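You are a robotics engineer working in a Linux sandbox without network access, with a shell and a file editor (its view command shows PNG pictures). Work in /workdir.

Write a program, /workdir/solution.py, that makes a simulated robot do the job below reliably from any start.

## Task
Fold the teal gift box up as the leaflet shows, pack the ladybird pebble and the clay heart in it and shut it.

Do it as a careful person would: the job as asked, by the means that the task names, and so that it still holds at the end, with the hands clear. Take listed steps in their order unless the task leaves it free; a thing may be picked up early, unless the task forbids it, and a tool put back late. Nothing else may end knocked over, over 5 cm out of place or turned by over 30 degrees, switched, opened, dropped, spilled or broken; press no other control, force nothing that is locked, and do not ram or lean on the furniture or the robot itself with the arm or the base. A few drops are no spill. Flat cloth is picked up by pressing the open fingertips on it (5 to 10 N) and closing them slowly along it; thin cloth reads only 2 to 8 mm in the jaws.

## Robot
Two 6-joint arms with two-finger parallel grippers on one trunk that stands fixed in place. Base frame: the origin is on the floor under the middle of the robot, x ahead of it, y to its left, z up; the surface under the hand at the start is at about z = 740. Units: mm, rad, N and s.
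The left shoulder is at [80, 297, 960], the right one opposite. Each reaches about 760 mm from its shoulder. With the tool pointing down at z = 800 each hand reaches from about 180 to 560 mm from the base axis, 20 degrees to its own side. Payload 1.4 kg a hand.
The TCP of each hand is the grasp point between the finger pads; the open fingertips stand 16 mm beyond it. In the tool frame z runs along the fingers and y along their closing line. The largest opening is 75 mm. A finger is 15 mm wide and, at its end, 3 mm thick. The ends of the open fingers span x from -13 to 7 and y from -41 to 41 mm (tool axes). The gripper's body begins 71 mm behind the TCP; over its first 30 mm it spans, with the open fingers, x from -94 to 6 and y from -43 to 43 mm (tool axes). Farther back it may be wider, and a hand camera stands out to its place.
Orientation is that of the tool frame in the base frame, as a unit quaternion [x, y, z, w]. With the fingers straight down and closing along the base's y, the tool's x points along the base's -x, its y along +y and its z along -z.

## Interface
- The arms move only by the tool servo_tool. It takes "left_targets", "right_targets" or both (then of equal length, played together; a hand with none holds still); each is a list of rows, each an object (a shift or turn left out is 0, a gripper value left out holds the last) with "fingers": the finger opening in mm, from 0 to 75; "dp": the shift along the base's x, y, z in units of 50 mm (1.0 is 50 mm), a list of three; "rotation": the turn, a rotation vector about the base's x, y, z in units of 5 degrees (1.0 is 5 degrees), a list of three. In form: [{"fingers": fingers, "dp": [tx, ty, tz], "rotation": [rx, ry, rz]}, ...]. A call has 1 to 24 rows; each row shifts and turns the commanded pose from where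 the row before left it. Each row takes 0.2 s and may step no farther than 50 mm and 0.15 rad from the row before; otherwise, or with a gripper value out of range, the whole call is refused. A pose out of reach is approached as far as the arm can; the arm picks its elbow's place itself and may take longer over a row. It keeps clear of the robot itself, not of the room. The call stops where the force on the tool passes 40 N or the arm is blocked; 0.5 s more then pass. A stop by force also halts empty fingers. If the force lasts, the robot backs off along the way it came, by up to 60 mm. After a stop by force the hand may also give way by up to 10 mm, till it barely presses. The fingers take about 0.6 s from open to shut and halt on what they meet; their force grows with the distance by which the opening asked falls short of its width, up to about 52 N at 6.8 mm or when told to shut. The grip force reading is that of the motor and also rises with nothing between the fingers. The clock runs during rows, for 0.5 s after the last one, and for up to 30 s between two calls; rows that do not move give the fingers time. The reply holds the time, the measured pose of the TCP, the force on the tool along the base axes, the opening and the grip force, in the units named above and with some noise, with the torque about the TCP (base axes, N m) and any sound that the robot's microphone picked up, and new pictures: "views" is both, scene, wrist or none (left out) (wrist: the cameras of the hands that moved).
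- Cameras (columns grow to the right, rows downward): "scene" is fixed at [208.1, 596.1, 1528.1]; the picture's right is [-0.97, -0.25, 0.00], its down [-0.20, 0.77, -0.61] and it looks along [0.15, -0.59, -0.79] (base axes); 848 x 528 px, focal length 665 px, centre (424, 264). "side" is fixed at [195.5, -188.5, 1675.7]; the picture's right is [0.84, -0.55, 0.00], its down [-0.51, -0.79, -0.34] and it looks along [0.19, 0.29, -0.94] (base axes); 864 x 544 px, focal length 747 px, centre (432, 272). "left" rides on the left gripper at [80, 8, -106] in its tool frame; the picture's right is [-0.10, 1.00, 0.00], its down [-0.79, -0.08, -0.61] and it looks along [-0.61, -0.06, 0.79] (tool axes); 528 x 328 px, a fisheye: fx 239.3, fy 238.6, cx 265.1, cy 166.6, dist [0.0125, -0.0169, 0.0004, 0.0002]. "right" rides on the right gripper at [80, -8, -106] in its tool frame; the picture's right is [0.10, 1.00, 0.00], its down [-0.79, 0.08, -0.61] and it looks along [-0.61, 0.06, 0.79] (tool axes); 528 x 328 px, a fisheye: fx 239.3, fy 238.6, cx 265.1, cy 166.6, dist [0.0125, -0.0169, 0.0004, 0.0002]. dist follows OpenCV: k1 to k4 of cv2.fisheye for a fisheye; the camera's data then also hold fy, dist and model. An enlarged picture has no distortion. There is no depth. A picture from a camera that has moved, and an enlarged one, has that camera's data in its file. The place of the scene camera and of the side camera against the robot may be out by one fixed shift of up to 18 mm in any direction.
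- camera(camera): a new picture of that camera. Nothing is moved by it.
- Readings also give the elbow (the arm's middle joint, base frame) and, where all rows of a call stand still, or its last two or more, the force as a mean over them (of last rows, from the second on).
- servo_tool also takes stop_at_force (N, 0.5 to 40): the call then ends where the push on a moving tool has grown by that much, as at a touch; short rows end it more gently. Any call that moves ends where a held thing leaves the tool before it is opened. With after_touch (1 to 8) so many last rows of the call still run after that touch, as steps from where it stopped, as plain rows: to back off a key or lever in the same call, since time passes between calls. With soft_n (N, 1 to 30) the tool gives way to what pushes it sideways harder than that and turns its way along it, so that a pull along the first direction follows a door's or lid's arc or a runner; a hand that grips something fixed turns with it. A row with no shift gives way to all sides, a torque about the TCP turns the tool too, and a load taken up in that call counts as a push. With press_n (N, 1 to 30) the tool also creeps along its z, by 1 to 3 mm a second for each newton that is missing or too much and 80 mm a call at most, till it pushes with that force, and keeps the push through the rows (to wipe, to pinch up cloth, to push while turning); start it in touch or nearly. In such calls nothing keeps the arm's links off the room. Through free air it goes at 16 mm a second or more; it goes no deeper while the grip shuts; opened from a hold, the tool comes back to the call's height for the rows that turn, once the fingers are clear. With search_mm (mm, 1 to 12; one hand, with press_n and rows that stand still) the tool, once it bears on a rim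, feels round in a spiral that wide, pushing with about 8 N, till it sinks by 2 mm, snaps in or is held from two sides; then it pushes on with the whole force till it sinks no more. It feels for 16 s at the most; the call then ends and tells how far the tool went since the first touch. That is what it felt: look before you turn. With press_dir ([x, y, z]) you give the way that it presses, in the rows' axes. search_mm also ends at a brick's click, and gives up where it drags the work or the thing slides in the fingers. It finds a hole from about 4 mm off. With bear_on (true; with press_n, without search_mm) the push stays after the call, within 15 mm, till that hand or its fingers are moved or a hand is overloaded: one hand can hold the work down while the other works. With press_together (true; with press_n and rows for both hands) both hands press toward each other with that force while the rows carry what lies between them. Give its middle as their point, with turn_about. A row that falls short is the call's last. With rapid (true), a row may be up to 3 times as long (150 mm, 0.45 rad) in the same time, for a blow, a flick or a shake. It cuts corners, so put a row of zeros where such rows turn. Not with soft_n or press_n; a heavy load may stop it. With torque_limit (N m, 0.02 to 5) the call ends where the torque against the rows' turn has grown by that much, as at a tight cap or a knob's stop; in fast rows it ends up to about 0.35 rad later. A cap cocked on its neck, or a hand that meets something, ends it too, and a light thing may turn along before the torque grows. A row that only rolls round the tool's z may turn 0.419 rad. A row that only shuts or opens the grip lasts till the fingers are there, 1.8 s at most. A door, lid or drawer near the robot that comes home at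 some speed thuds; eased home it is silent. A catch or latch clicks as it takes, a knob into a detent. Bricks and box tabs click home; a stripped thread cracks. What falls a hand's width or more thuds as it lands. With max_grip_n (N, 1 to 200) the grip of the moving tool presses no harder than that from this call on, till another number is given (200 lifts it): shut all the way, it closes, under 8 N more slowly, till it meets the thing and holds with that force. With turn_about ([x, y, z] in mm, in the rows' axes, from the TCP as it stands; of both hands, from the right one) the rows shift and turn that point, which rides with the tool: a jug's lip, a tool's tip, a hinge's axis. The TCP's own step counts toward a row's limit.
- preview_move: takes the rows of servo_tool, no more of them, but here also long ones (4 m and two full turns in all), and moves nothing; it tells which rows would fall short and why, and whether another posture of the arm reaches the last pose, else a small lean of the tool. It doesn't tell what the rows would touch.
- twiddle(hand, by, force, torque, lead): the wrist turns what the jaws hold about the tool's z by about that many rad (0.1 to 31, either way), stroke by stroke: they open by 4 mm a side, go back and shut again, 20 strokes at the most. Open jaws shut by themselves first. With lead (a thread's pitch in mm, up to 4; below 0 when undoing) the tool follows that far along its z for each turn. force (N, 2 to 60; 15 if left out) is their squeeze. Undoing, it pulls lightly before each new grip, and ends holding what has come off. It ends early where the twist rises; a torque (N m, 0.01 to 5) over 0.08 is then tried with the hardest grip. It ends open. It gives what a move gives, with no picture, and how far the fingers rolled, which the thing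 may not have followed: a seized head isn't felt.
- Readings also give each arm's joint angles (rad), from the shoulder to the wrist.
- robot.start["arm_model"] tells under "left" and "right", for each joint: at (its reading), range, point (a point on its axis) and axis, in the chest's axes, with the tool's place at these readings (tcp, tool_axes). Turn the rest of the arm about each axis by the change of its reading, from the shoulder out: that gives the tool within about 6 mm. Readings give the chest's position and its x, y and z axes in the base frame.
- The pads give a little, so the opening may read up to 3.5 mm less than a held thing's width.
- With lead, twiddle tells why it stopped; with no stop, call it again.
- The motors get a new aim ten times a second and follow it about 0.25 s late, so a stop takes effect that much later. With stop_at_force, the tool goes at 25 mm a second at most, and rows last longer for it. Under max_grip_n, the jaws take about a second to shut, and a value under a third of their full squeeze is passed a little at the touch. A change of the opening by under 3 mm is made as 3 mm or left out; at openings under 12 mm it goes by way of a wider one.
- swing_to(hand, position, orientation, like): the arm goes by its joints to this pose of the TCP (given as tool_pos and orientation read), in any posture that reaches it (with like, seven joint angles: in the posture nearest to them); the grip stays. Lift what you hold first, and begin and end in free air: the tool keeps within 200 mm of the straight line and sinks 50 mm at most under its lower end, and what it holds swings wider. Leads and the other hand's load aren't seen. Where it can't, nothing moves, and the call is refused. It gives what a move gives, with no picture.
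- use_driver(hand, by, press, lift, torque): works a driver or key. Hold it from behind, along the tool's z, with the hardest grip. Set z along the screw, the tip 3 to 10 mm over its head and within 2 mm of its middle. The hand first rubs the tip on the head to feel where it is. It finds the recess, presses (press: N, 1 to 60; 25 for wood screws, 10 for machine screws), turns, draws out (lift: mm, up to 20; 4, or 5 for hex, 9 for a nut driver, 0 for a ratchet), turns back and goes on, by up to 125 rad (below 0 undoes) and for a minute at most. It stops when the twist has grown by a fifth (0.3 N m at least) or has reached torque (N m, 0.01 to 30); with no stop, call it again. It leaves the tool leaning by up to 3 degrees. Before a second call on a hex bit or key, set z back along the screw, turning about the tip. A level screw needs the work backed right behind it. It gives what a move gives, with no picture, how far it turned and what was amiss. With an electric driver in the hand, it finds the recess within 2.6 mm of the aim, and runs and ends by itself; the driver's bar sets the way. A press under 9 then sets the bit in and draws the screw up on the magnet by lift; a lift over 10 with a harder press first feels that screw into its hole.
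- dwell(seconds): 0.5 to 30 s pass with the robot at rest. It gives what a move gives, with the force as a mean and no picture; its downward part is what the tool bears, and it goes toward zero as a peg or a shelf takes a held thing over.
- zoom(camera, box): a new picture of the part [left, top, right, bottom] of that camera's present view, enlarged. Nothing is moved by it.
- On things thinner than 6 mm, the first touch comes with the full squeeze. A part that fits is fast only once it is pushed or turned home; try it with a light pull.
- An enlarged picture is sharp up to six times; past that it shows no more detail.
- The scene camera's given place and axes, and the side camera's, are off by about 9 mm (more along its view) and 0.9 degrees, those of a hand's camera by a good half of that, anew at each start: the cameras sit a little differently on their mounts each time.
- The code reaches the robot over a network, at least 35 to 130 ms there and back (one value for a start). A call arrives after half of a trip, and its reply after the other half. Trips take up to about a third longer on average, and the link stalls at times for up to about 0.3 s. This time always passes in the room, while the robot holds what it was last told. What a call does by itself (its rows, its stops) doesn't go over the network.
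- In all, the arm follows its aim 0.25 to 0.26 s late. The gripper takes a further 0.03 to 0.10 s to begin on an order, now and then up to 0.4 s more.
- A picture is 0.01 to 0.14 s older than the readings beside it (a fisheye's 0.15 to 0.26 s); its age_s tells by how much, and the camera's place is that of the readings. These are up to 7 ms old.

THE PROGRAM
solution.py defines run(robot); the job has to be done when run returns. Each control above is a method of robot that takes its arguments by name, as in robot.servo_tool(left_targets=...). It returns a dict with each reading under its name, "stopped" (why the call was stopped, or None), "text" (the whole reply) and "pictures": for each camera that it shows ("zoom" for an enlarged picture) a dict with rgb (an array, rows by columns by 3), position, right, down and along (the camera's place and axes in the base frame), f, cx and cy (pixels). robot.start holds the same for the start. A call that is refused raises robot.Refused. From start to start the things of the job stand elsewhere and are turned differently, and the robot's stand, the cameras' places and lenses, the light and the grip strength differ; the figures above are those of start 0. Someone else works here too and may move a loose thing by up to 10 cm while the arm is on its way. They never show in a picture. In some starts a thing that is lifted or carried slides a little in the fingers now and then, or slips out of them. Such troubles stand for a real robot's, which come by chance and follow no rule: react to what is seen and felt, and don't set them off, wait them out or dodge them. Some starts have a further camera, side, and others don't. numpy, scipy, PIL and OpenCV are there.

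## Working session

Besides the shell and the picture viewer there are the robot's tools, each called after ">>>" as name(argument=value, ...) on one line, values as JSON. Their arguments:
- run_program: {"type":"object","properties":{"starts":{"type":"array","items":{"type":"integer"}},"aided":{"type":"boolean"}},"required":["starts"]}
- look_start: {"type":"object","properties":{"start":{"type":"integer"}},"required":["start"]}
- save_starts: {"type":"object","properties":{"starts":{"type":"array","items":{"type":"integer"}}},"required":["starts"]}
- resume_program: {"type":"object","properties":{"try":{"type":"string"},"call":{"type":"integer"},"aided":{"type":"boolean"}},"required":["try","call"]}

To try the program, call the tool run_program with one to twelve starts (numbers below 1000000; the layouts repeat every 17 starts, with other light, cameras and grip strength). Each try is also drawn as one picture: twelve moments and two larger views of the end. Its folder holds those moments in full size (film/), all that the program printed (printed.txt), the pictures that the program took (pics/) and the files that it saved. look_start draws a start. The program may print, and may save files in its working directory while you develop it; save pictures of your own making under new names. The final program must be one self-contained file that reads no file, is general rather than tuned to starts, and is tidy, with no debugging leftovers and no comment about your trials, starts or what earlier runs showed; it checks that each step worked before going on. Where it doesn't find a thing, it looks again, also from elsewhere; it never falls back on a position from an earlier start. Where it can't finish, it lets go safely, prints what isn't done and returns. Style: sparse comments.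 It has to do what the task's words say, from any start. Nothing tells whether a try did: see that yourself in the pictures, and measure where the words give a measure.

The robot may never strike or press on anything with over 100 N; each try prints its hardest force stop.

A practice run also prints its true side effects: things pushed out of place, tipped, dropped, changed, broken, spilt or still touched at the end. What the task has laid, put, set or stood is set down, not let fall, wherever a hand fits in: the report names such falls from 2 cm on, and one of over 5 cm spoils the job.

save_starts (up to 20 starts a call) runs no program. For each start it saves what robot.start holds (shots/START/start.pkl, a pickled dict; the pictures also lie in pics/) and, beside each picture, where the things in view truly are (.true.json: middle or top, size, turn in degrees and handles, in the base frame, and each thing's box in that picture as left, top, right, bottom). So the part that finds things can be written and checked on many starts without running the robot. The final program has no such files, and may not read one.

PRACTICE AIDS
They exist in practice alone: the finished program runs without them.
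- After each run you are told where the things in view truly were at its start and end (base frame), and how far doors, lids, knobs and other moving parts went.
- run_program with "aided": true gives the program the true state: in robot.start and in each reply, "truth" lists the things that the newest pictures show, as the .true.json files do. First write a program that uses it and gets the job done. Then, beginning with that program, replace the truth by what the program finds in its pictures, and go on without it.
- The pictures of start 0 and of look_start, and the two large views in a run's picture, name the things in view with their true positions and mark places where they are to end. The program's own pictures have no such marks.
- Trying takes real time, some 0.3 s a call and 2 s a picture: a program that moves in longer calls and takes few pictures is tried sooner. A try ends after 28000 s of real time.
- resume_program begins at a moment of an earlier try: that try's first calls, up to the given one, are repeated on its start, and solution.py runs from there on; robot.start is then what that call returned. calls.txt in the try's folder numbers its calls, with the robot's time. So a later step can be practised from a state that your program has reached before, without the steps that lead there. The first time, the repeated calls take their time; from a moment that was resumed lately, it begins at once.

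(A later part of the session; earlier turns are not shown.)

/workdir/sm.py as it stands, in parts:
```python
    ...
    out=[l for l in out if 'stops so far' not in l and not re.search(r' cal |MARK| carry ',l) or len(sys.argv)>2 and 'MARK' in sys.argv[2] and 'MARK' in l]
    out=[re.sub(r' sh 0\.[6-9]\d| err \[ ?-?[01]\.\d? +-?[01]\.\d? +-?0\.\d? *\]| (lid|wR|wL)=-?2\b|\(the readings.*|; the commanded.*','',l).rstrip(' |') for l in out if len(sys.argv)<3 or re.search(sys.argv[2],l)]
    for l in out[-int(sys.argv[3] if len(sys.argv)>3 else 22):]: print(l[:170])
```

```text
truly, parts that move: teal gift box left front ear turns from 90 (shut) to 0 (open) degrees: -0 at the start, -0 to 171.8 on the way, 89.9 at the end; teal gift box left outer wall turns from 90 (shut) to 0 (open) degrees: -0 at the start, -1.9 to 90.5 on the way, 89.6 at the end; teal gift box left wall top turns from 90 (shut) to 0 (open) degrees: -0 at the start, -0.4 to 94.3 on the way, 92.8 at the end; teal gift box left inner wall turns from 90 (shut) to 0 (open) degrees: -0 at the start, -0 to 137.2 on the way, 86.5 at the end; teal gift box front wall turns from 90 (shut) to 0 (open) degrees: 0 at the start, 0 to 123.7 on the way, 89.2 at the end; teal gift box left back ear turns from 90 (shut) to 0 (open) degrees: 0 at the start, -0.5 to 171.3 on the way, 89.9 at the end; teal gift box back wall turns from 90 (shut) to 0 (open) degrees: -0 at the start, -0 to 93 on the way, 91.2 at the end; teal gift box lid turns from 90 (shut) to 0 (open) degrees: -0 at the start, -9.4 to 91.5 on the way, 91.5 at the end

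start 21: the program ran to its end; ended at 1071 s after 583 calls; force stops 1, the hardest at 40 N; side effects: none; picture: runs/111_start21/film.png
truly, at the start (base frame, mm): teal gift box middle [445.0, -62.0, 741.0], turned 13.0 degrees; ladybird pebble middle [404.0, 245.0, 751.0], turned 39.0 degrees; teal gift box inside top [445.0, -58.0, 743.0], turned 13.0 degrees; clay heart middle [579.0, -266.0, 748.0], turned -120.0 degrees; white one-by-four window frame middle [372.0, -493.0, 761.0], turned 93.0 degrees; teal gift box left lid wing middle [319.0, 70.0, 741.0], turned to 0.0 degrees (shut 90.0, open 0.0); black one-by-two brick middle [368.0, -574.0, 752.0], turned -88.0 degrees; teal gift box left back ear middle [329.0, -8.0, 741.0], turned to 0.0 degrees (shut 90.0, open 0.0); teal gift box lid middle [410.0, 92.0, 741.0], turned to -0.0 degrees (shut 90.0, open 0.0); teal gift box tuck flap middle [394.0, 164.0, 741.0], turned to -0.0 degrees (shut 90.0, open 0.0); teal gift box left wall top middle [301.0, -95.0, 741.0], turned to -0.0 degrees (shut 90.0, open 0.0); teal gift box left inner wall middle [269.0, -102.0, 741.0], turned to -0.0 degrees (shut 90.0, open 0.0); teal gift box back wall middle [428.0, 16.0, 741.0], turned to -0.0 degrees (shut 90.0, open 0.0); teal gift box left outer wall middle [334.0, -87.0, 741.0], turned to -0.0 degrees (shut 90.0, open 0.0); orange three-by-eight building plate middle [449.0, -525.0, 745.0], turned 89.0 degrees; teal gift box right lid wing middle [502.0, 112.0, 741.0], turned to 0.0 degrees (shut 90.0, open 0.0)
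truly, at the end (base frame, mm): teal gift box middle [424.0, 12.0, 741.0], turned -84.0 degrees; ladybird pebble middle [421.0, 38.0, 754.0], turned 11.0 degrees; teal gift box inside top [428.0, 12.0, 743.0], turned -84.0 degrees; clay heart middle [430.0, -18.0, 751.0], turned -34.0 degrees; teal gift box left wall top middle [416.0, 92.0, 802.0], turned to 92.8 degrees (shut 90.0, open 0.0); teal gift box right wall top middle [432.0, -68.0, 803.0], turned to 86.9 degrees (shut 90.0, open 0.0); teal gift box left outer wall middle [416.0, 95.0, 772.0], turned to 89.6 degrees (shut 90.0, open 0.0); teal gift box left front ear middle [388.0, 89.0, 771.0], turned to 89.5 degrees (shut 90.0, open 0.0); teal gift box left inner wall middle [417.0, 88.0, 773.0], turned to 86.5 degrees (shut 90.0, open 0.0); teal gift box right front ear middle [404.0, -70.0, 771.0], turned to 89.7 degrees (shut 90.0, open 0.0); teal gift box left lid wing middle [419.0, 82.0, 778.0], turned to 95.2 degrees (shut 90.0, open 0.0); teal gift box right outer wall middle [432.0, -71.0, 772.0], turned to 89.6 degrees (shut 90.0, open 0.0); teal gift box left back ear middle [443.0, 94.0, 770.0], turned to 90.0 degrees (shut 90.0, open 0.0); teal gift box right inner wall middle [432.0, -64.0, 773.0], turned to 92.4 degrees (shut 90.0, open 0.0); teal gift box right lid wing middle [433.0, -58.0, 778.0], turned to 95.3 degrees (shut 90.0, open 0.0); teal gift box right back ear middle [459.0, -65.0, 770.0], turned to 89.4 degrees (shut 90.0, open 0.0)
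truly, parts that move: teal gift box left lid wing turns from 90 (shut) to 0 (open) degrees: 0 at the start, -5.8 to 164.1 on the way, 95.2 at the end; teal gift box left back ear turns from 90 (shut) to 0 (open) degrees: 0 at the start, -0.9 to 168.7 on the way, 90 at the end; teal gift box lid turns from 90 (shut) to 0 (open) degrees: -0 at the start, -8.9 to 91.5 on the way, 91.5 at the end; teal gift box tuck flap turns from 90 (shut) to 0 (open) degrees: -0 at the start, -0 to 130.4 on the way, 88.1 at the end; teal gift box left wall top turns from 90 (shut) to 0 (open) degrees: -0 at the start, -0.3 to 94.1 on the way, 92.8 at the end; teal gift box left inner wall turns from 90 (shut) to 0 (open) degrees: -0 at the start, -0 to 138.7 on the way, 86.5 at the end; teal gift box back wall turns from 90 (shut) to 0 (open) degrees: -0 at the start, -0 to 93 on the way, 91.2 at the end; teal gift box left outer wall turns from 90 (shut) to 0 (open) degrees: -0 at the start, -1.4 to 90.5 on the way, 89.6 at the end

start 22: the program ran to its end; ended at 1219 s after 604 calls; force stops 8, the hardest at 117 N; side effects: gift box right side is still touched; gift box right inner is still touched; picture: runs/111_start22/film.png
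truly, at the start (base frame, mm): teal gift box middle [431.0, 48.0, 741.0], turned -114.0 degrees; ladybird pebble middle [420.0, 364.0, 751.0], turned -28.0 degrees; teal gift box inside top [434.0, 46.0, 743.0], turned -114.0 degrees; clay heart middle [578.0, -200.0, 748.0], turned -131.0 degrees; black one-by-two brick middle [418.0, -474.0, 752.0], turned -88.0 degrees; white one-by-four window frame middle [422.0, -393.0, 761.0], turned 93.0 degrees; orange three-by-eight building plate middle [499.0, -425.0, 745.0], turned 89.0 degrees; pink two-by-three brick middle [573.0, -463.0, 752.0], turned 89.0 degrees; pink two-by-three brick middle [574.0, -385.0, 752.0], turned -88.0 degrees; mercury ball middle [473.0, 763.0, 773.0], turned -170.0 degrees; white two-by-three brick middle [639.0, -480.0, 752.0], turned 93.0 degrees; white two-by-three brick middle [638.0, -562.0, 752.0], turned 88.0 degrees; light blue two-by-four brick middle [637.0, -394.0, 752.0], turned -87.0 degrees; painting block middle [548.0, 795.0, 750.0], turned -90.0 degrees; neptune ball middle [623.0, 763.0, 781.0], turned -170.0 degrees; teal gift box right inner wall middle [358.0, -118.0, 741.0], turned to -0.0 degrees (shut 90.0, open 0.0)
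truly, at the end (base frame, mm): teal gift box middle [346.0, -151.0, 896.0], turned -90.0 degrees; ladybird pebble middle [420.0, 364.0, 751.0], turned -28.0 degrees; teal gift box inside top [351.0, -151.0, 895.0], turned -90.0 degrees; clay heart middle [578.0, -200.0, 748.0], turned -131.0 degrees; teal gift box right wall top middle [383.0, -245.0, 910.0], turned to 69.2 degrees (shut 90.0, open 0.0); teal gift box right inner wall middle [367.0, -233.0, 890.0], turned to 110.8 degrees (shut 90.0, open 0.0); teal gift box right outer wall middle [365.0, -238.0, 885.0], turned to 89.9 degrees (shut 90.0, open 0.0); teal gift box right back ear middle [392.0, -227.0, 870.0], turned to 89.5 degrees (shut 90.0, open 0.0); teal gift box right front ear middle [339.0, -243.0, 905.0], turned to 89.5 degrees (shut 90.0, open 0.0); teal gift box right lid wing middle [465.0, -256.0, 900.0], turned to 1.2 degrees (shut 90.0, open 0.0); teal gift box back wall middle [408.0, -148.0, 889.0], turned to 79.9 degrees (shut 90.0, open 0.0); teal gift box front wall middle [321.0, -174.0, 947.0], turned to 81.3 degrees (shut 90.0, open 0.0); teal gift box lid middle [465.0, -169.0, 938.0], turned to -1.1 degrees (shut 90.0, open 0.0); teal gift box tuck flap middle [519.0, -189.0, 984.0], turned to -0.1 degrees (shut 90.0, open 0.0); teal gift box left front ear middle [339.0, -93.0, 971.0], turned to 80.5 degrees (shut 90.0, open 0.0); teal gift box left back ear middle [403.0, -57.0, 932.0], turned to 14.2 degrees (shut 90.0, open 0.0)
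truly, parts that move: teal gift box right inner wall turns from 90 (shut) to 0 (open) degrees: -0 at the start, -0 to 140.7 on the way, 110.8 at the end; teal gift box left front ear turns from 90 (shut) to 0 (open) degrees: -0 at the start, -0 to 171.5 on the way, 80.5 at the end; teal gift box left inner wall turns from 90 (shut) to 0 (open) degrees: -0 at the start, -0 to 44.3 on the way, 19.5 at the end; teal gift box front wall turns from 90 (shut) to 0 (open) degrees: 0 at the start, 0 to 126.2 on the way, 81.3 at the end; teal gift box left wall top turns from 90 (shut) to 0 (open) degrees: -0 at the start, -1.2 to 12.2 on the way, -0.1 at the end; teal gift box left outer wall turns from 90 (shut) to 0 (open) degrees: -0 at the start, -33.5 to 10.2 on the way, -17.1 at the end; teal gift box right wall top turns from 90 (shut) to 0 (open) degrees: -0 at the start, -0 to 95.1 on the way, 69.2 at the end; teal gift box right outer wall turns from 90 (shut) to 0 (open) degrees: -0 at the start, -0.1 to 90.5 on the way, 89.9 at the end

start 24: the program ran to its end; ended at 1165 s after 641 calls; force stops 0; side effects: none; picture: runs/111_start24/film.png
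truly, at the start (base frame, mm): teal gift box middle [364.0, -8.0, 741.0], turned -98.0 degrees; ladybird pebble middle [286.0, 249.0, 751.0], turned -126.0 degrees; teal gift box inside top [368.0, -8.0, 743.0], turned -98.0 degrees; clay heart middle [290.0, -398.0, 748.0], turned -104.0 degrees; teal gift box right inner wall middle [340.0, -187.0, 741.0], turned to -0.0 degrees (shut 90.0, open 0.0); teal gift box right wall top middle [345.0, -154.0, 741.0], turned to -0.0 degrees (shut 90.0, open 0.0); teal gift box right outer wall middle [349.0, -121.0, 741.0], turned to -0.0 degrees (shut 90.0, open 0.0); mercury ball middle [373.0, 663.0, 773.0], turned -170.0 degrees; teal gift box right back ear middle [428.0, -118.0, 741.0], turned to 0.0 degrees (shut 90.0, open 0.0); teal gift box right front ear middle [273.0, -98.0, 741.0], turned to -0.0 degrees (shut 90.0, open 0.0); teal gift box right lid wing middle [507.0, -122.0, 741.0], turned to 0.0 degrees (shut 90.0, open 0.0); neptune ball middle [523.0, 663.0, 781.0], turned -170.0 degrees; teal gift box back wall middle [443.0, -18.0, 741.0], turned to -0.0 degrees (shut 90.0, open 0.0); teal gift box front wall middle [286.0, 3.0, 741.0], turned to 0.0 degrees (shut 90.0, open 0.0); painting block middle [448.0, 695.0, 750.0], turned -90.0 degrees; teal gift box lid middle [520.0, -28.0, 741.0], turned to -0.0 degrees (shut 90.0, open 0.0)
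truly, at the end (base frame, mm): teal gift box middle [423.0, -3.0, 741.0], turned -90.0 degrees; ladybird pebble middle [423.0, 24.0, 754.0], turned -1.0 degrees; teal gift box inside top [427.0, -3.0, 743.0], turned -90.0 degrees; clay heart middle [423.0, -33.0, 751.0], turned -42.0 degrees; teal gift box right wall top middle [423.0, -83.0, 803.0], turned to 88.8 degrees (shut 90.0, open 0.0); teal gift box left wall top middle [422.0, 78.0, 802.0], turned to 92.7 degrees (shut 90.0, open 0.0); teal gift box right front ear middle [395.0, -83.0, 771.0], turned to 89.4 degrees (shut 90.0, open 0.0); teal gift box right outer wall middle [423.0, -86.0, 772.0], turned to 89.5 degrees (shut 90.0, open 0.0); teal gift box left front ear middle [394.0, 77.0, 771.0], turned to 90.0 degrees (shut 90.0, open 0.0); teal gift box left outer wall middle [422.0, 81.0, 772.0], turned to 89.6 degrees (shut 90.0, open 0.0); teal gift box right inner wall middle [423.0, -79.0, 773.0], turned to 90.5 degrees (shut 90.0, open 0.0); teal gift box right lid wing middle [425.0, -73.0, 778.0], turned to 94.3 degrees (shut 90.0, open 0.0); teal gift box left inner wall middle [422.0, 74.0, 773.0], turned to 86.6 degrees (shut 90.0, open 0.0); teal gift box left lid wing middle [424.0, 68.0, 778.0], turned to 94.1 degrees (shut 90.0, open 0.0); teal gift box right back ear middle [450.0, -83.0, 770.0], turned to 89.4 degrees (shut 90.0, open 0.0); teal gift box left back ear middle [449.0, 77.0, 770.0], turned to 90.1 degrees (shut 90.0, open 0.0)
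truly, parts that move: teal gift box right inner wall turns from 90 (shut) to 0 (open) degrees: -0 at the start, -0 to 137.7 on the way, 90.5 at the end; teal gift box right wall top turns from 90 (shut) to 0 (open) degrees: -0 at the start, -0.1 to 93.1 on the way, 88.8 at the end; teal gift box right outer wall turns from 90 (shut) to 0 (open) degrees: -0 at the start, -0.1 to 90.5 on the way, 89.5 at the end; teal gift box right back ear turns from 90 (shut) to 0 (open) degrees: 0 at the start, -0.4 to 162.8 on the way, 89.4 at the end; teal gift box right front ear turns from 90 (shut) to 0 (open) degrees: -0 at the start, -0 to 172 on the way, 89.4 at the end; teal gift box right lid wing turns from 90 (shut) to 0 (open) degrees: 0 at the start, 0 to 162.2 on the way, 94.3 at the end; teal gift box back wall turns from 90 (shut) to 0 (open) degrees: -0 at the start, -0 to 93 on the way, 91.2 at the end; teal gift box front wall turns from 90 (shut) to 0 (open) degrees: 0 at the start, 0 to 118.2 on the way, 89.2 at the end

start 25: the program ran to its end; ended at 1265 s after 696 calls; force stops 0; side effects: none; picture: runs/111_start25/film.png
truly, at the start (base frame, mm): teal gift box middle [309.0, -129.0, 741.0], turned -100.0 degrees; ladybird pebble middle [437.0, 144.0, 751.0], turned -143.0 degrees; teal gift box inside top [313.0, -130.0, 743.0], turned -100.0 degrees; clay heart middle [444.0, -338.0, 748.0], turned 18.0 degrees; mercury ball middle [323.0, 563.0, 773.0], turned -170.0 degrees; teal gift box right inner wall middle [277.0, -307.0, 741.0], turned to -0.0 degrees (shut 90.0, open 0.0); teal gift box right wall top middle [283.0, -274.0, 741.0], turned to -0.0 degrees (shut 90.0, open 0.0); teal gift box right outer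 wall middle [289.0, -241.0, 741.0], turned to -0.0 degrees (shut 90.0, open 0.0); teal gift box right back ear middle [368.0, -243.0, 741.0], turned to 0.0 degrees (shut 90.0, open 0.0); teal gift box right front ear middle [214.0, -214.0, 741.0], turned to -0.0 degrees (shut 90.0, open 0.0); teal gift box right lid wing middle [447.0, -250.0, 741.0], turned to 0.0 degrees (shut 90.0, open 0.0); neptune ball middle [473.0, 563.0, 781.0], turned -170.0 degrees; teal gift box back wall middle [388.0, -143.0, 741.0], turned to -0.0 degrees (shut 90.0, open 0.0); painting block middle [398.0, 595.0, 750.0], turned -90.0 degrees; teal gift box lid middle [464.0, -157.0, 741.0], turned to -0.0 degrees (shut 90.0, open 0.0); teal gift box front wall middle [232.0, -115.0, 741.0], turned to 0.0 degrees (shut 90.0, open 0.0)
truly, at the end (base frame, mm): teal gift box middle [432.0, -30.0, 741.0], turned -86.0 degrees; ladybird pebble middle [431.0, -5.0, 754.0], turned 176.0 degrees; teal gift box inside top [436.0, -30.0, 743.0], turned -86.0 degrees; clay heart middle [436.0, -61.0, 751.0], turned -40.0 degrees; teal gift box right wall top middle [437.0, -111.0, 803.0], turned to 88.8 degrees (shut 90.0, open 0.0); teal gift box right front ear middle [409.0, -112.0, 771.0], turned to 89.5 degrees (shut 90.0, open 0.0); teal gift box right outer wall middle [437.0, -114.0, 772.0], turned to 89.5 degrees (shut 90.0, open 0.0); teal gift box right inner wall middle [437.0, -107.0, 773.0], turned to 90.5 degrees (shut 90.0, open 0.0); teal gift box right lid wing middle [438.0, -100.0, 778.0], turned to 95.1 degrees (shut 90.0, open 0.0); teal gift box right back ear middle [464.0, -109.0, 770.0], turned to 89.4 degrees (shut 90.0, open 0.0); teal gift box left wall top middle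 [427.0, 50.0, 802.0], turned to 92.8 degrees (shut 90.0, open 0.0); teal gift box left outer wall middle [427.0, 53.0, 772.0], turned to 89.6 degrees (shut 90.0, open 0.0); teal gift box lid middle [432.0, -30.0, 800.0], turned to 91.5 degrees (shut 90.0, open 0.0); teal gift box left front ear middle [399.0, 48.0, 771.0], turned to 90.0 degrees (shut 90.0, open 0.0); teal gift box left inner wall middle [427.0, 46.0, 773.0], turned to 86.5 degrees (shut 90.0, open 0.0); teal gift box left lid wing middle [429.0, 40.0, 778.0], turned to 94.4 degrees (shut 90.0, open 0.0)
truly, parts that move: teal gift box right inner wall turns from 90 (shut) to 0 (open) degrees: -0 at the start, -0 to 138.2 on the way, 90.5 at the end; teal gift box right wall top turns from 90 (shut) to 0 (open) degrees: -0 at the start, -0.1 to 93.9 on the way, 88.8 at the end; teal gift box right outer wall turns from 90 (shut) to 0 (open) degrees: -0 at the start, -0.1 to 90.5 on the way, 89.5 at the end; teal gift box right back ear turns from 90 (shut) to 0 (open) degrees: 0 at the start, -0.8 to 164.5 on the way, 89.4 at the end; teal gift box right front ear turns from 90 (shut) to 0 (open) degrees: -0 at the start, -0 to 172 on the way, 89.5 at the end; teal gift box right lid wing turns from 90 (shut) to 0 (open) degrees: 0 at the start, -0.7 to 163.7 on the way, 95.1 at the end; teal gift box back wall turns from 90 (shut) to 0 (open) degrees: -0 at the start, -0 to 93 on the way, 91.2 at the end; teal gift box lid turns from 90 (shut) to 0 (open) degrees: -0 at the start, -9.9 to 91.5 on the way, 91.5 at the end

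start 27: the program ran to its end; ended at 1205 s after 671 calls; force stops 3, the hardest at 47 N; side effects: none; picture: runs/111_start27/film.png
truly, at the start (base frame, mm): teal gift box middle [509.0, -59.0, 741.0], turned 89.0 degrees; ladybird pebble middle [409.0, 195.0, 751.0], turned -150.0 degrees; teal gift box inside top [505.0, -59.0, 743.0], turned 89.0 degrees; clay heart middle [355.0, -268.0, 748.0], turned -180.0 degrees; teal gift box right lid wing middle [353.0, 37.0, 741.0], turned to 0.0 degrees (shut 90.0, open 0.0); teal gift box right back ear middle [432.0, 43.0, 741.0], turned to 0.0 degrees (shut 90.0, open 0.0); teal gift box left lid wing middle [351.0, -151.0, 741.0], turned to 0.0 degrees (shut 90.0, open 0.0); teal gift box tuck flap middle [278.0, -56.0, 741.0], turned to -0.0 degrees (shut 90.0, open 0.0); teal gift box lid middle [352.0, -57.0, 741.0], turned to -0.0 degrees (shut 90.0, open 0.0); teal gift box right inner wall middle [511.0, 122.0, 741.0], turned to -0.0 degrees (shut 90.0, open 0.0); teal gift box right wall top middle [511.0, 89.0, 741.0], turned to -0.0 degrees (shut 90.0, open 0.0); teal gift box right outer wall middle [510.0, 55.0, 741.0], turned to -0.0 degrees (shut 90.0, open 0.0); teal gift box back wall middle [430.0, -58.0, 741.0], turned to -0.0 degrees (shut 90.0, open 0.0); teal gift box left back ear middle [430.0, -159.0, 741.0], turned to 0.0 degrees (shut 90.0, open 0.0); teal gift box left outer wall middle [508.0, -173.0, 741.0], turned to -0.0 degrees (shut 90.0, open 0.0); teal gift box left wall top middle [508.0, -207.0, 741.0], turned to -0.0 degrees (shut 90.0, open 0.0)
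truly, at the end (base frame, mm): teal gift box middle [433.0, -16.0, 741.0], turned -90.0 degrees; ladybird pebble middle [433.0, 12.0, 754.0], turned 92.0 degrees; teal gift box inside top [437.0, -16.0, 743.0], turned -90.0 degrees; clay heart middle [431.0, -36.0, 751.0], turned 139.0 degrees; teal gift box right wall top middle [433.0, -96.0, 803.0], turned to 85.0 degrees (shut 90.0, open 0.0); teal gift box right front ear middle [405.0, -96.0, 771.0], turned to 89.5 degrees (shut 90.0, open 0.0); teal gift box right outer wall middle [433.0, -100.0, 772.0], turned to 89.6 degrees (shut 90.0, open 0.0); teal gift box left wall top middle [432.0, 64.0, 802.0], turned to 92.8 degrees (shut 90.0, open 0.0); teal gift box right inner wall middle [433.0, -93.0, 773.0], turned to 94.3 degrees (shut 90.0, open 0.0); teal gift box right lid wing middle [435.0, -87.0, 778.0], turned to 93.8 degrees (shut 90.0, open 0.0); teal gift box right back ear middle [460.0, -96.0, 770.0], turned to 89.4 degrees (shut 90.0, open 0.0); teal gift box left outer wall middle [432.0, 67.0, 772.0], turned to 89.6 degrees (shut 90.0, open 0.0); teal gift box left front ear middle [404.0, 63.0, 771.0], turned to 90.0 degrees (shut 90.0, open 0.0); teal gift box left inner wall middle [432.0, 60.0, 773.0], turned to 86.5 degrees (shut 90.0, open 0.0); teal gift box left lid wing middle [434.0, 54.0, 778.0], turned to 95.5 degrees (shut 90.0, open 0.0); teal gift box left back ear middle [459.0, 64.0, 770.0], turned to 90.0 degrees (shut 90.0, open 0.0)
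truly, parts that move: teal gift box right lid wing turns from 90 (shut) to 0 (open) degrees: 0 at the start, -0.2 to 169 on the way, 93.8 at the end; teal gift box right back ear turns from 90 (shut) to 0 (open) degrees: 0 at the start, -0.9 to 161.7 on the way, 89.4 at the end; teal gift box left lid wing turns from 90 (shut) to 0 (open) degrees: 0 at the start, -1.5 to 163.6 on the way, 95.5 at the end; teal gift box tuck flap turns from 90 (shut) to 0 (open) degrees: -0 at the start, -0 to 131.2 on the way, 88.1 at the end; teal gift box lid turns from 90 (shut) to 0 (open) degrees: -0 at the start, -7.2 to 91.5 on the way, 91.5 at the end; teal gift box right inner wall turns from 90 (shut) to 0 (open) degrees: -0 at the start, -0 to 138.5 on the way, 94.3 at the end; teal gift box right wall top turns from 90 (shut) to 0 (open) degrees: -0 at the start, -0 to 89.6 on the way, 85 at the end; teal gift box right outer wall turns from 90 (shut) to 0 (open) degrees: -0 at the start, -0.1 to 90.6 on the way, 89.6 at the end

start 28: the program ran to its end; ended at 1101 s after 605 calls; force stops 1, the hardest at 40 N; side effects: none; picture: runs/111_start28/film.png
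truly, at the start (base frame, mm): teal gift box middle [487.0, 58.0, 741.0], turned -80.0 degrees; ladybird pebble middle [484.0, 374.0, 751.0], turned 109.0 degrees; teal gift box inside top [491.0, 59.0, 743.0], turned -80.0 degrees; clay heart middle [560.0, -196.0, 748.0], turned -106.0 degrees; white one-by-four window frame middle [472.0, -393.0, 761.0], turned 93.0 degrees; black one-by-two brick middle [468.0, -474.0, 752.0], turned -88.0 degrees; orange three-by-eight building plate middle [549.0, -425.0, 745.0], turned 89.0 degrees; teal gift box left inner wall middle [456.0, 236.0, 741.0], turned to -0.0 degrees (shut 90.0, open 0.0); pink two-by-three brick middle [623.0, -463.0, 752.0], turned 89.0 degrees; pink two-by-three brick middle [624.0, -385.0, 752.0], turned -88.0 degrees; mercury ball middle [523.0, 763.0, 773.0], turned -170.0 degrees; teal gift box left wall top middle [462.0, 204.0, 741.0], turned to -0.0 degrees (shut 90.0, open 0.0)
truly, at the end (base frame, mm): teal gift box middle [421.0, 4.0, 741.0], turned -87.0 degrees; ladybird pebble middle [421.0, 30.0, 754.0], turned -177.0 degrees; teal gift box inside top [425.0, 4.0, 743.0], turned -87.0 degrees; clay heart middle [419.0, -16.0, 751.0], turned 141.0 degrees; teal gift box left wall top middle [417.0, 84.0, 802.0], turned to 92.8 degrees (shut 90.0, open 0.0); teal gift box right wall top middle [426.0, -76.0, 802.0], turned to 90.6 degrees (shut 90.0, open 0.0); teal gift box left outer wall middle [417.0, 87.0, 772.0], turned to 89.6 degrees (shut 90.0, open 0.0); teal gift box right front ear middle [398.0, -78.0, 771.0], turned to 89.5 degrees (shut 90.0, open 0.0); teal gift box left front ear middle [389.0, 82.0, 771.0], turned to 90.0 degrees (shut 90.0, open 0.0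); teal gift box right outer wall middle [426.0, -79.0, 772.0], turned to 89.5 degrees (shut 90.0, open 0.0); teal gift box left inner wall middle [417.0, 80.0, 773.0], turned to 86.5 degrees (shut 90.0, open 0.0); teal gift box right inner wall middle [425.0, -72.0, 773.0], turned to 88.7 degrees (shut 90.0, open 0.0); teal gift box left lid wing middle [419.0, 74.0, 778.0], turned to 95.0 degrees (shut 90.0, open 0.0); teal gift box right lid wing middle [427.0, -66.0, 778.0], turned to 94.2 degrees (shut 90.0, open 0.0); teal gift box left back ear middle [444.0, 85.0, 770.0], turned to 90.0 degrees (shut 90.0, open 0.0); white one-by-four window frame middle [472.0, -393.0, 761.0], turned 93.0 degrees
truly, parts that move: teal gift box left inner wall turns from 90 (shut) to 0 (open) degrees: -0 at the start, -0 to 137.7 on the way, 86.5 at the end; teal gift box left wall top turns from 90 (shut) to 0 (open) degrees: -0 at the start, -0.4 to 94.2 on the way, 92.8 at the end; teal gift box left front ear turns from 90 (shut) to 0 (open) degrees: -0 at the start, -0 to 165.8 on the way, 90 at the end; teal gift box left outer wall turns from 90 (shut) to 0 (open) degrees: -0 at the start, -1.4 to 90.5 on the way, 89.6 at the end; teal gift box front wall turns from 90 (shut) to 0 (open) degrees: 0 at the start, 0 to 124.2 on the way, 89.2 at the end; teal gift box left back ear turns from 90 (shut) to 0 (open) degrees: 0 at the start, -0.7 to 172 on the way, 90 at the end; teal gift box back wall turns from 90 (shut) to 0 (open) degrees: -0 at the start, -0 to 93 on the way, 91.2 at the end; teal gift box left lid wing turns from 90 (shut) to 0 (open) degrees: 0 at the start, -7.4 to 163.6 on the way, 95 at the end

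start 33: the program ran to its end; ended at 1132 s after 628 calls; force stops 1, the hardest at 40 N; side effects: none; picture: runs/111_start33/film.png
truly, at the start (base frame, mm): teal gift box middle [510.0, 73.0, 741.0], turned 116.0 degrees; ladybird pebble middle [507.0, 266.0, 751.0], turned 7.0 degrees; teal gift box inside top [506.0, 71.0, 743.0], turned 116.0 degrees; clay heart middle [466.0, -190.0, 748.0], turned -73.0 degrees; white one-by-four window frame middle [422.0, -493.0, 761.0], turned 93.0 degrees; black one-by-two brick middle [418.0, -574.0, 752.0], turned -88.0 degrees; orange three-by-eight building plate middle [499.0, -525.0, 745.0], turned 89.0 degrees; pink two-by-three brick middle [574.0, -485.0, 752.0], turned -88.0 degrees; pink two-by-three brick middle [573.0, -563.0, 752.0], turned 89.0 degrees; mercury ball middle [473.0, 663.0, 773.0], turned -170.0 degrees; light blue two-by-four brick middle [637.0, -494.0, 752.0], turned -87.0 degrees; teal gift box right inner wall middle [431.0, 235.0, 741.0], turned to -0.0 degrees (shut 90.0, open 0.0); white two-by-three brick middle [639.0, -580.0, 752.0], turned 93.0 degrees; teal gift box left lid wing middle [410.0, -81.0, 741.0], turned to 0.0 degrees (shut 90.0, open 0.0); teal gift box right wall top middle [445.0, 206.0, 741.0], turned to -0.0 degrees (shut 90.0, open 0.0)
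truly, at the end (base frame, mm): teal gift box middle [425.0, 2.0, 741.0], turned -90.0 degrees; ladybird pebble middle [426.0, 27.0, 754.0], turned 1.0 degrees; teal gift box inside top [429.0, 2.0, 743.0], turned -90.0 degrees; clay heart middle [427.0, -28.0, 751.0], turned -43.0 degrees; teal gift box left wall top middle [424.0, 82.0, 802.0], turned to 92.8 degrees (shut 90.0, open 0.0); teal gift box left outer wall middle [424.0, 86.0, 772.0], turned to 89.6 degrees (shut 90.0, open 0.0); teal gift box left front ear middle [396.0, 82.0, 771.0], turned to 90.0 degrees (shut 90.0, open 0.0); teal gift box right wall top middle [425.0, -78.0, 803.0], turned to 78.6 degrees (shut 90.0, open 0.0); teal gift box left inner wall middle [424.0, 79.0, 773.0], turned to 86.5 degrees (shut 90.0, open 0.0); teal gift box left lid wing middle [426.0, 72.0, 778.0], turned to 95.3 degrees (shut 90.0, open 0.0); teal gift box left back ear middle [451.0, 82.0, 770.0], turned to 90.0 degrees (shut 90.0, open 0.0); teal gift box right front ear middle [397.0, -78.0, 771.0], turned to 89.5 degrees (shut 90.0, open 0.0); teal gift box right outer wall middle [425.0, -81.0, 772.0], turned to 89.7 degrees (shut 90.0, open 0.0); teal gift box right inner wall middle [425.0, -74.0, 774.0], turned to 100.6 degrees (shut 90.0, open 0.0); teal gift box right lid wing middle [426.0, -68.0, 778.0], turned to 94.7 degrees (shut 90.0, open 0.0); teal gift box right back ear middle [452.0, -78.0, 770.0], turned to 89.5 degrees (shut 90.0, open 0.0)
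truly, parts that move: teal gift box right inner wall turns from 90 (shut) to 0 (open) degrees: -0 at the start, -0 to 136.5 on the way, 100.6 at the end; teal gift box left lid wing turns from 90 (shut) to 0 (open) degrees: 0 at the start, 0 to 163.7 on the way, 95.3 at the end; teal gift box right wall top turns from 90 (shut) to 0 (open) degrees: -0 at the start, -0.1 to 83.3 on the way, 78.6 at the end; teal gift box right back ear turns from 90 (shut) to 0 (open) degrees: 0 at the start, -0.8 to 165.6 on the way, 89.5 at the end; teal gift box right outer wall turns from 90 (shut) to 0 (open) degrees: -0 at the start, -0.1 to 90.5 on the way, 89.7 at the end; teal gift box right lid wing turns from 90 (shut) to 0 (open) degrees: 0 at the start, 0 to 165.7 on the way, 94.7 at the end; teal gift box right front ear turns from 90 (shut) to 0 (open) degrees: -0 at the start, -0 to 172 on the way, 89.5 at the end; teal gift box back wall turns from 90 (shut) to 0 (open) degrees: -0 at the start, -0 to 93 on the way, 91.2 at the end
```

```bash
cd /workdir; cp -r src bak/src_111; sed -n '/MARK turn_ears/,$p' runs/111_start22/out.txt | sed -e 's/  */ /g' -e 's/(the readings.*//' -e 's/; the commanded.*//' -e 's/ [fb]e[LR]=\(89\|90\)//g' -e 's/the force on the tool passed its/F/' -e 's/the held thing left the tool/slip/' | cut -c1-150 | head -90
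```

```text
MARK turn_ears 294 t=534 cpu=32
305 stand_walls [418.4 0.5 -90.4] | err [ 1.3 -0.2 0.1] iL=3 feR=8 beR=3 sh 0.90 
312 stand_walls [418.5 0.5 -90.4] front=88 back=90 feL=102 beL=98 wL=-2 iL=20 | err [ 1.9 1.1 -0.1] feL=-2 wL=2 iL=3 feR=8 sh 0.83 
 # 315 roll R p [68.3 41.4 30.2] err [-5.7 9.4 12.2] F [2.3 1.6 0.1] o 28.1 g 1.3
317 roll [431.0, 4.0, 741.0] -87.0 0 feL=106 beL=107 wL=-5 oR=90 tR=10 iR=141
 >> 318 stopped in row 7 (right hand): slip
 >> 320 stopped in row 13 (right hand): slip
 >> 321 stopped in row 18 (right hand): F limit at 40 N 
 # 322 latch R p [73. 40.2 14.9] err [-3.8 8.2 1.9] F [-2.5 3.5 4.8] o 11.8 g 0.7
323 latch [439.0, 8.0, 741.0] -91.0 0 front=91 back=79 feL=96 oR=90 tR=63 iR=114
 # 325 latch R p [77.4 29.7 0.6] err [ -5.8 -2.3 -12.4] F [ 1.2 0.1 26.9] o 12.6 g 5.1
326 latch [439.0, 8.0, 741.0] -91.0 0 front=91 back=80 feL=96 oR=90 tR=69 iR=111
 # 328 latch R p [75.8 32.7 4.6] err [-1. 0.7 -8.4] F [-3.6 4.4 24.4] o 11.5 g 0.0
329 latch [439.0, 8.0, 741.0] -91.0 0 front=92 back=80 feL=96 oR=90 tR=71 iR=108
 # 331 latch R p [76.8 28.6 -0.5] err [ -6.3 -3.4 -13.5] F [ 2. 0.8 29.5] o 12.6 g 4.8
332 latch [439.0, 8.0, 741.0] -91.0 0 front=91 back=80 feL=95 oR=90 tR=72 iR=108
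 # 334 latch R p [75.6 30.6 1.1] err [ -1.1 -1.4 -11.9] F [-3.2 4.3 25.8] o 11.5 g 0.2
335 latch [439.0, 8.0, 741.0] -91.0 0 front=92 back=80 feL=95 oR=90 tR=72 iR=107
 # 337 latch R p [76.6 27.3 -1.9] err [ -6.5 -4.7 -14.9] F [ 2.7 1.4 29.3] o 12.6 g 4.3
338 latch [439.0, 8.0, 741.0] -91.0 0 front=91 back=81 feL=95 oR=90 tR=80 iR=100
 # 340 latch R p [75.4 28.9 -1.8] err [ -1.4 -3.1 -14.8] F [-4. 4.7 27.4] o 11.5 g 0.0
341 latch [439.0, 8.0, 741.0] -91.0 0 front=91 back=87 feL=94 oR=90 tR=90 iR=89
 # 343 latch R p [76.3 26.3 -3.6] err [ -6.9 -5.7 -16.6] F [ 2. 2.5 30.2] o 12.2 g 3.8
344 latch [438.0, 8.0, 741.0] -91.0 0 front=91 feL=94 oR=90 tR=94 iR=86
 # 346 latch R p [76.3 28.1 -2.5] err [ -0.5 -3.9 -15.5] F [-3.8 4.1 28.5] o 11.5 g 0.1
347 latch [438.0, 8.0, 741.0] -91.0 0 front=91 feL=94 oR=90 tR=94 iR=86
 # 349 latch R p [76.5 24.8 -4.4] err [ -6.7 -7.2 -17.4] F [ 1.4 0.6 32. ] o 12.6 g 4.3
350 latch [438.0, 8.0, 741.0] -91.0 0 front=91 feL=94 oR=90 tR=94 iR=86
 # 352 latch R p [76.3 26.7 -3.1] err [ -0.5 -5.3 -16.1] F [-4.1 5.4 29.2] o 11.5 g 0.1
353 latch [438.0, 8.0, 741.0] -91.0 0 front=91 feL=94 oR=90 tR=94 iR=86
 # 355 latch R p [76.6 23.7 -5.2] err [ -6.6 -8.3 -18.2] F [ 2.7 -0.7 33.4] o 12.6 g 5.2
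356 latch [438.0, 8.0, 741.0] -91.0 0 front=91 feL=94 oR=90 tR=94 iR=86
368 lock_side [423.3 10. -91.7] feL=93 iL=20 oR=90 tR=93 iR=87 | err [ 1.5 -1. -0. ] feL=7 iL=2 tR=-5 iR=4 sh 0.91 
373 stand_walls [423.3 10. -91.7] feL=93 iL=20 tR=93 iR=87 | err [ 1.2 -1. -0. ] feL=7 iL=2 tR=-5 iR=4 sh 0.92 
380 stand_walls [424.6 10.5 -93. ] feL=93 iL=20 tR=93 iR=87 | err [ 1.8 0.9 -0.2] lid=2 feL=7 iL=2 tR=-5 iR=4 sh 0.85 
 >> 384 stopped in row 24 (right hand): F limit at 70 N 
 # 385 latch R p [80.1 28.8 9.5] err [ 2.4 -3.2 -3.5] F [1. 0.5 6.4] o 11.8 g 0.6
386 latch [434.0, 12.0, 741.0] -91.0 0 feL=93 tR=92 iR=87
 # 388 latch R p [84.3 18.7 -3.9] err [ 0.2 -13.3 -16.9] F [ 2.8 -3.1 27.8] o 13.3 g 7.4
389 latch [434.0, 12.0, 741.0] -91.0 0 feL=94 tR=95 iR=86
 >> 390 stopped in row 24 (right hand): slip
 # 391 latch R p [80.6 22.1 -1.7] err [ 2.9 -9.9 -14.7] F [-2.7 0.4 27.3] o 11.8 g 0.2
392 latch [436.0, 15.0, 741.0] -91.0 0 feL=94 tR=94 iR=86
 # 394 latch R p [81. 19.1 -4.4] err [ -3.1 -12.9 -17.4] F [ 3.8 -2.3 30.6] o 13.3 g 7.5
395 latch [436.0, 14.0, 742.0] -91.0 0 feL=95 tR=95 iR=86
 >> 396 stopped in row 20 (right hand): slip
 # 397 latch R p [77.8 24.7 -2.9] err [ 0.1 -7.3 -15.9] F [-3.7 1.6 28.5] o 11.8 g 0.1
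398 latch [439.0, 17.0, 741.0] -91.0 0 feL=95 tR=95 iR=86
 # 400 latch R p [78.4 21.6 -4.9] err [ -5.7 -10.4 -17.9] F [ 2.4 -0.7 32.9] o 13.3 g 6.7
401 latch [439.0, 16.0, 742.0] -91.0 0 feL=96 tR=95 iR=86
 >> 402 stopped in row 23 (right hand): slip
 # 403 latch R p [76.4 26.2 -3.3] err [ -1.3 -5.8 -16.3] F [-4. 1.3 31.5] o 11.8 g 0.0
404 latch [440.0, 18.0, 741.0] -90.0 0 feL=97 tR=94 iR=86
 # 406 latch R p [77.1 23.2 -5.5] err [ -7. -8.8 -18.5] F [ 3.1 -2.9 34.8] o 12.9 g 6.3
407 latch [440.0, 18.0, 742.0] -90.0 0 feL=97 tR=95 iR=85
 >> 408 stopped in row 24 (right hand): slip
 # 409 latch R p [75.9 26.4 -4. ] err [ -1.8 -5.6 -17. ] F [-4.1 0.4 33. ] o 11.8 g 0.3
410 latch [441.0, 18.0, 741.0] -90.0 0 feL=98 tR=94 iR=86
 # 412 latch R p [76.5 23.7 -6.3] err [ -7.5 -8.3 -19.3] F [ 2.1 -3.4 35.4] o 12.9 g 6.4
413 latch [441.0, 18.0, 742.0] -90.0 0 tR=95 iR=86
 >> 414 stopped in row 23 (right hand): F limit at 40 N 
 # 415 latch R p [69.7 38. 11.6] err [-8. 6. -1.4] F [-4.5 5. 6.3] o 11.8 g 0.1
416 latch [444.0, 21.0, 741.0] -90.0 0 tR=93 iR=86
 >> 417 stopped in row 23 (right hand): F limit at 41 N 
 # 418 latch R p [69.5 36.1 9.9] err [-14.6 4.1 -3.1] F [-2.5 4.9 5.6] o 11.8 g 0.0
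419 latch [445.0, 23.0, 741.0] -91.0 0 tR=93 iR=87
 >> 422 stopped in row 12 (left hand): F limit at 117 N 
trouble: a move was cut short (stopped in row 12 (left hand): F limit at 117 N 
436 recover [343.7 -88.8 -85.5] iL=16 tR=80 iR=99 | err [-0.2 -0.1 -0.1] lid=2 tR=8 iR=-8 sh 0.79 BAD
trouble: the blank lies out of reach
444 recover [343.7 -88.8 -85.5] tR=80 iR=99 | err [-0.1 0.1 -0.2] lid=2 tR=7 iR=-8 sh 0.85 BAD
457 push [409.8 55.6 -97.4] beL=15 tR=80 | err [0.9 0.2 0.4] lid=2 beL=76 wL=2 tR=7 sh 0.84 BAD
462 stand_walls [409.8 55.6 -97.4] beL=15 tR=80 | err [1.5 0.3 0.5] lid=2 beL=76 wL=2 tR=8 sh 0.86 BAD
469 stand_walls [410.5 56.6 -97.7] front=91 beL=15 tR=80 iR=99 | err [1.2 0.3 0. ] lid=2 beL=76 tR=8 iR=-8 sh 0.82 BAD
 # 474 latch R p [81.5 26.6 5.3] err [ 7.2 -5.4 -7.7] F [-3.1 2.2 19.2] o 12.2 g 0.0
475 latch [418.0, 58.0, 741.0] -96.0 0 feL=84 beL=15 tR=94 iR=86
 # 477 latch R p [83.4 23.7 2.6] err [ 2.8 -8.3 -10.4] F [ 2.5 -1.3 24.1] o 12.9 g 3.7
478 latch [418.0, 58.0, 741.0] -96.0 0 feL=84 beL=15 oR=90 tR=95 iR=86
 # 480 latch R p [81.7 25.8 4.1] err [ 7.4 -6.2 -8.9] F [-6.5 0.5 23.6] o 12.2 g 0.0
481 latch [418.0, 58.0, 741.0] -96.0 0 feL=84 beL=15 tR=94 iR=86
 # 483 latch R p [83.9 22.3 0.7] err [ 3.2 -9.7 -12.3] F [ 1.1 -0.5 26.5] o 12.9 g 3.4
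484 latch [418.0, 58.0, 741.0] -96.0 0 feL=84 beL=15 tR=94 iR=86
 # 486 latch R p [81.5 25.1 3.5] err [ 7.2 -6.9 -9.5] F [-3.5 0. 24.5] o 12.2 g 0.0
487 latch [418.0, 58.0, 741.0] -96.0 0 feL=84 beL=15 tR=94 iR=86
 # 489 latch R p [84.5 20.5 -2.6] err [ 3.8 -11.5 -15.6] F [ 1. -0.2 26.9] o 12.9 g 4.3
490 latch [418.0, 58.0, 741.0] -96.0 0 feL=84 beL=15 oR=90 tR=94 iR=86
 # 492 latch R p [81.9 24.1 2.2] err [ 7.6 -7.9 -10.8] F [-4.8 1.6 26.2] o 12.2 g 0.0
493 latch [418.0, 58.0, 741.0] -96.0 0 feL=84 beL=15 tR=94 iR=86
 # 495 latch R p [84.4 20.4 -2.8] err [ 3.7 -11.6 -15.8] F [ 0.9 0.6 29.3] o 12.9 g 3.3
496 latch [418.0, 58.0, 741.0] -96.0 0 feL=84 beL=15 tR=94 iR=86
```

```bash
cd /workdir && for s in 17 18 20 21 24 25 27 28 33; do echo == $s; sed -n '/MARK turn_ears/,/MARK lock_sides/p' runs/111_start$s/out.txt | grep -E ' latch \[|click|passed its|stand_walls.*back|rouble' | sed -e 's/  */ /g' -e 's/\[[^]]*\]//' -e 's/|.*//' -e 's/ [fb]e[LR]=[0-9]*//g' -e 's/(the readings.*//' -e 's/ latch  *-[0-9.]* 0//' -e 's/ o[LR]=9.//' -e 's/ i[LR]=[0-9]*//g' -e 's/stopped in //' -e 's/the force on the tool passed its limit at//' -e 's/stand_walls//' -e 's/ >> [0-9]* heard://' | tr '\n' ';'; echo; done; python3 sm.py 111 'rouble|TROUBLE|FAIL|passed|out of reach|heard: [^c]' 6
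```

```text
== 17
362   front=85 back=92 wL=-5 ;376   front=93 back=85 ;386 tR=61;389 tR=69;392 tR=69;395 tR=71;398 tR=70; click;401 tR=87; click;432 tL=83 tR=91;
== 18
311   front=90 back=87 ; click;321 oR=89 tR=94; click;353 tL=85 tR=94;
== 20
358   front=92 back=85 ;372   front=90 back=87 ;383 tR=70;386 tR=69; click;389 tR=93; click;420 tL=93 tR=92;
== 21
350   front=86 back=92 wL=-4 ;359 front=88 wL=-4 tR=73; click;362 front=88 lid=-3 wL=-4 tR=86; >> 392 row 5 (left hand):  40 N ;394 back=91 tL=58 tR=90;397 back=91 tL=70 tR=90; click;400 back=91 oL=89 tL=93 tR=90;
== 24
388   front=91 back=83 ;402   front=90 back=86 ; click;414 tR=84; click;445 back=89 tL=93 tR=92;
== 25
423   front=80 back=93 lid=-2 wL=-6 ;438   front=91 back=85 ;452   front=91 back=86 ;462 tR=70; click;465 tR=94; click;498 back=89 tL=88 tR=92;
== 27
434   front=89 back=90 ; >> 443 row 7 (right hand):  47 N ;445 front=81 back=85 tR=68;448 front=81 back=85 tR=69; click;451 front=82 back=86 oR=89 tR=88; >> 481 row 5 (left hand):  40 N ;483 back=88 tL=59;486 back=88 tL=70; click;489 front=89 back=89 oL=89 tL=93;
== 28
341   front=77 back=92 lid=-2 wL=-7 ;355   front=89 back=90 ;365 tR=62; click;368 tR=94;400 tL=70 tR=93;403 tL=70 tR=93; click;407 tL=93 tR=93;
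== 33
377   front=91 back=88 ; >> 386 row 17 (right hand):  40 N ;388 front=80 back=79 tR=64;391 front=80 back=80 tR=69;395 front=80 back=81 tR=72;398 front=81 back=81 tR=80; click;401 front=81 back=81 oR=89 tR=83; click;432 tL=81 tR=81;
== runs/111_start17
== runs/111_start18
== runs/111_start20
trouble: the ladybird pebble wasn't caught
== runs/111_start21
 >> 392 stopped in row 5 (left hand): the force on the tool passed its limit at 40 N
== runs/111_start22
 >> 577 stopped in row 9 (right hand): the force on the tool passed its limit at 40 N
 >> 584 stopped in row 6 (right hand): the force on the tool passed its limit at 40 N
 >> 592 stopped in row 8 (left hand): the force on the tool passed its limit at 40 N
trouble: a move was cut short (stopped in row 8 (left hand): the force on the tool passed its limit at 40 N
604 recover [ 338 -151 -90] tilt 42 front=81 back=80 feL=80 beL=14 tR=69 iR=111 | err [ 74 -150 -7.3] front=9 back=8 beL=78 tR=16 iR=-20 sh 0.01 FAIL BAD
TROUBLE a move was cut short (stopped in row 8 (left hand): the force on the tool passed its limit at 40 N
== runs/111_start24
trouble: the clay heart isn't to be seen
== runs/111_start25
trouble: the clay heart wasn't caught
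== runs/111_start27
 >> 131 stopped in row 7 (left hand): the force on the tool passed its limit at 40 N
trouble: a move was cut short (stopped in row 7 (left hand): the force on the tool passed its limit at 40 N
 >> 443 stopped in row 7 (right hand): the force on the tool passed its limit at 47 N
 >> 481 stopped in row 5 (left hand): the force on the tool passed its limit at 40 N
== runs/111_start28
 >> 123 stopped in row 15 (right hand): the force on the tool passed its limit at 40 N
trouble: a move was cut short (stopped in row 15 (right hand): the force on the tool passed its limit at 40 N
== runs/111_start33
 >> 386 stopped in row 17 (right hand): the force on the tool passed its limit at 40 N
```

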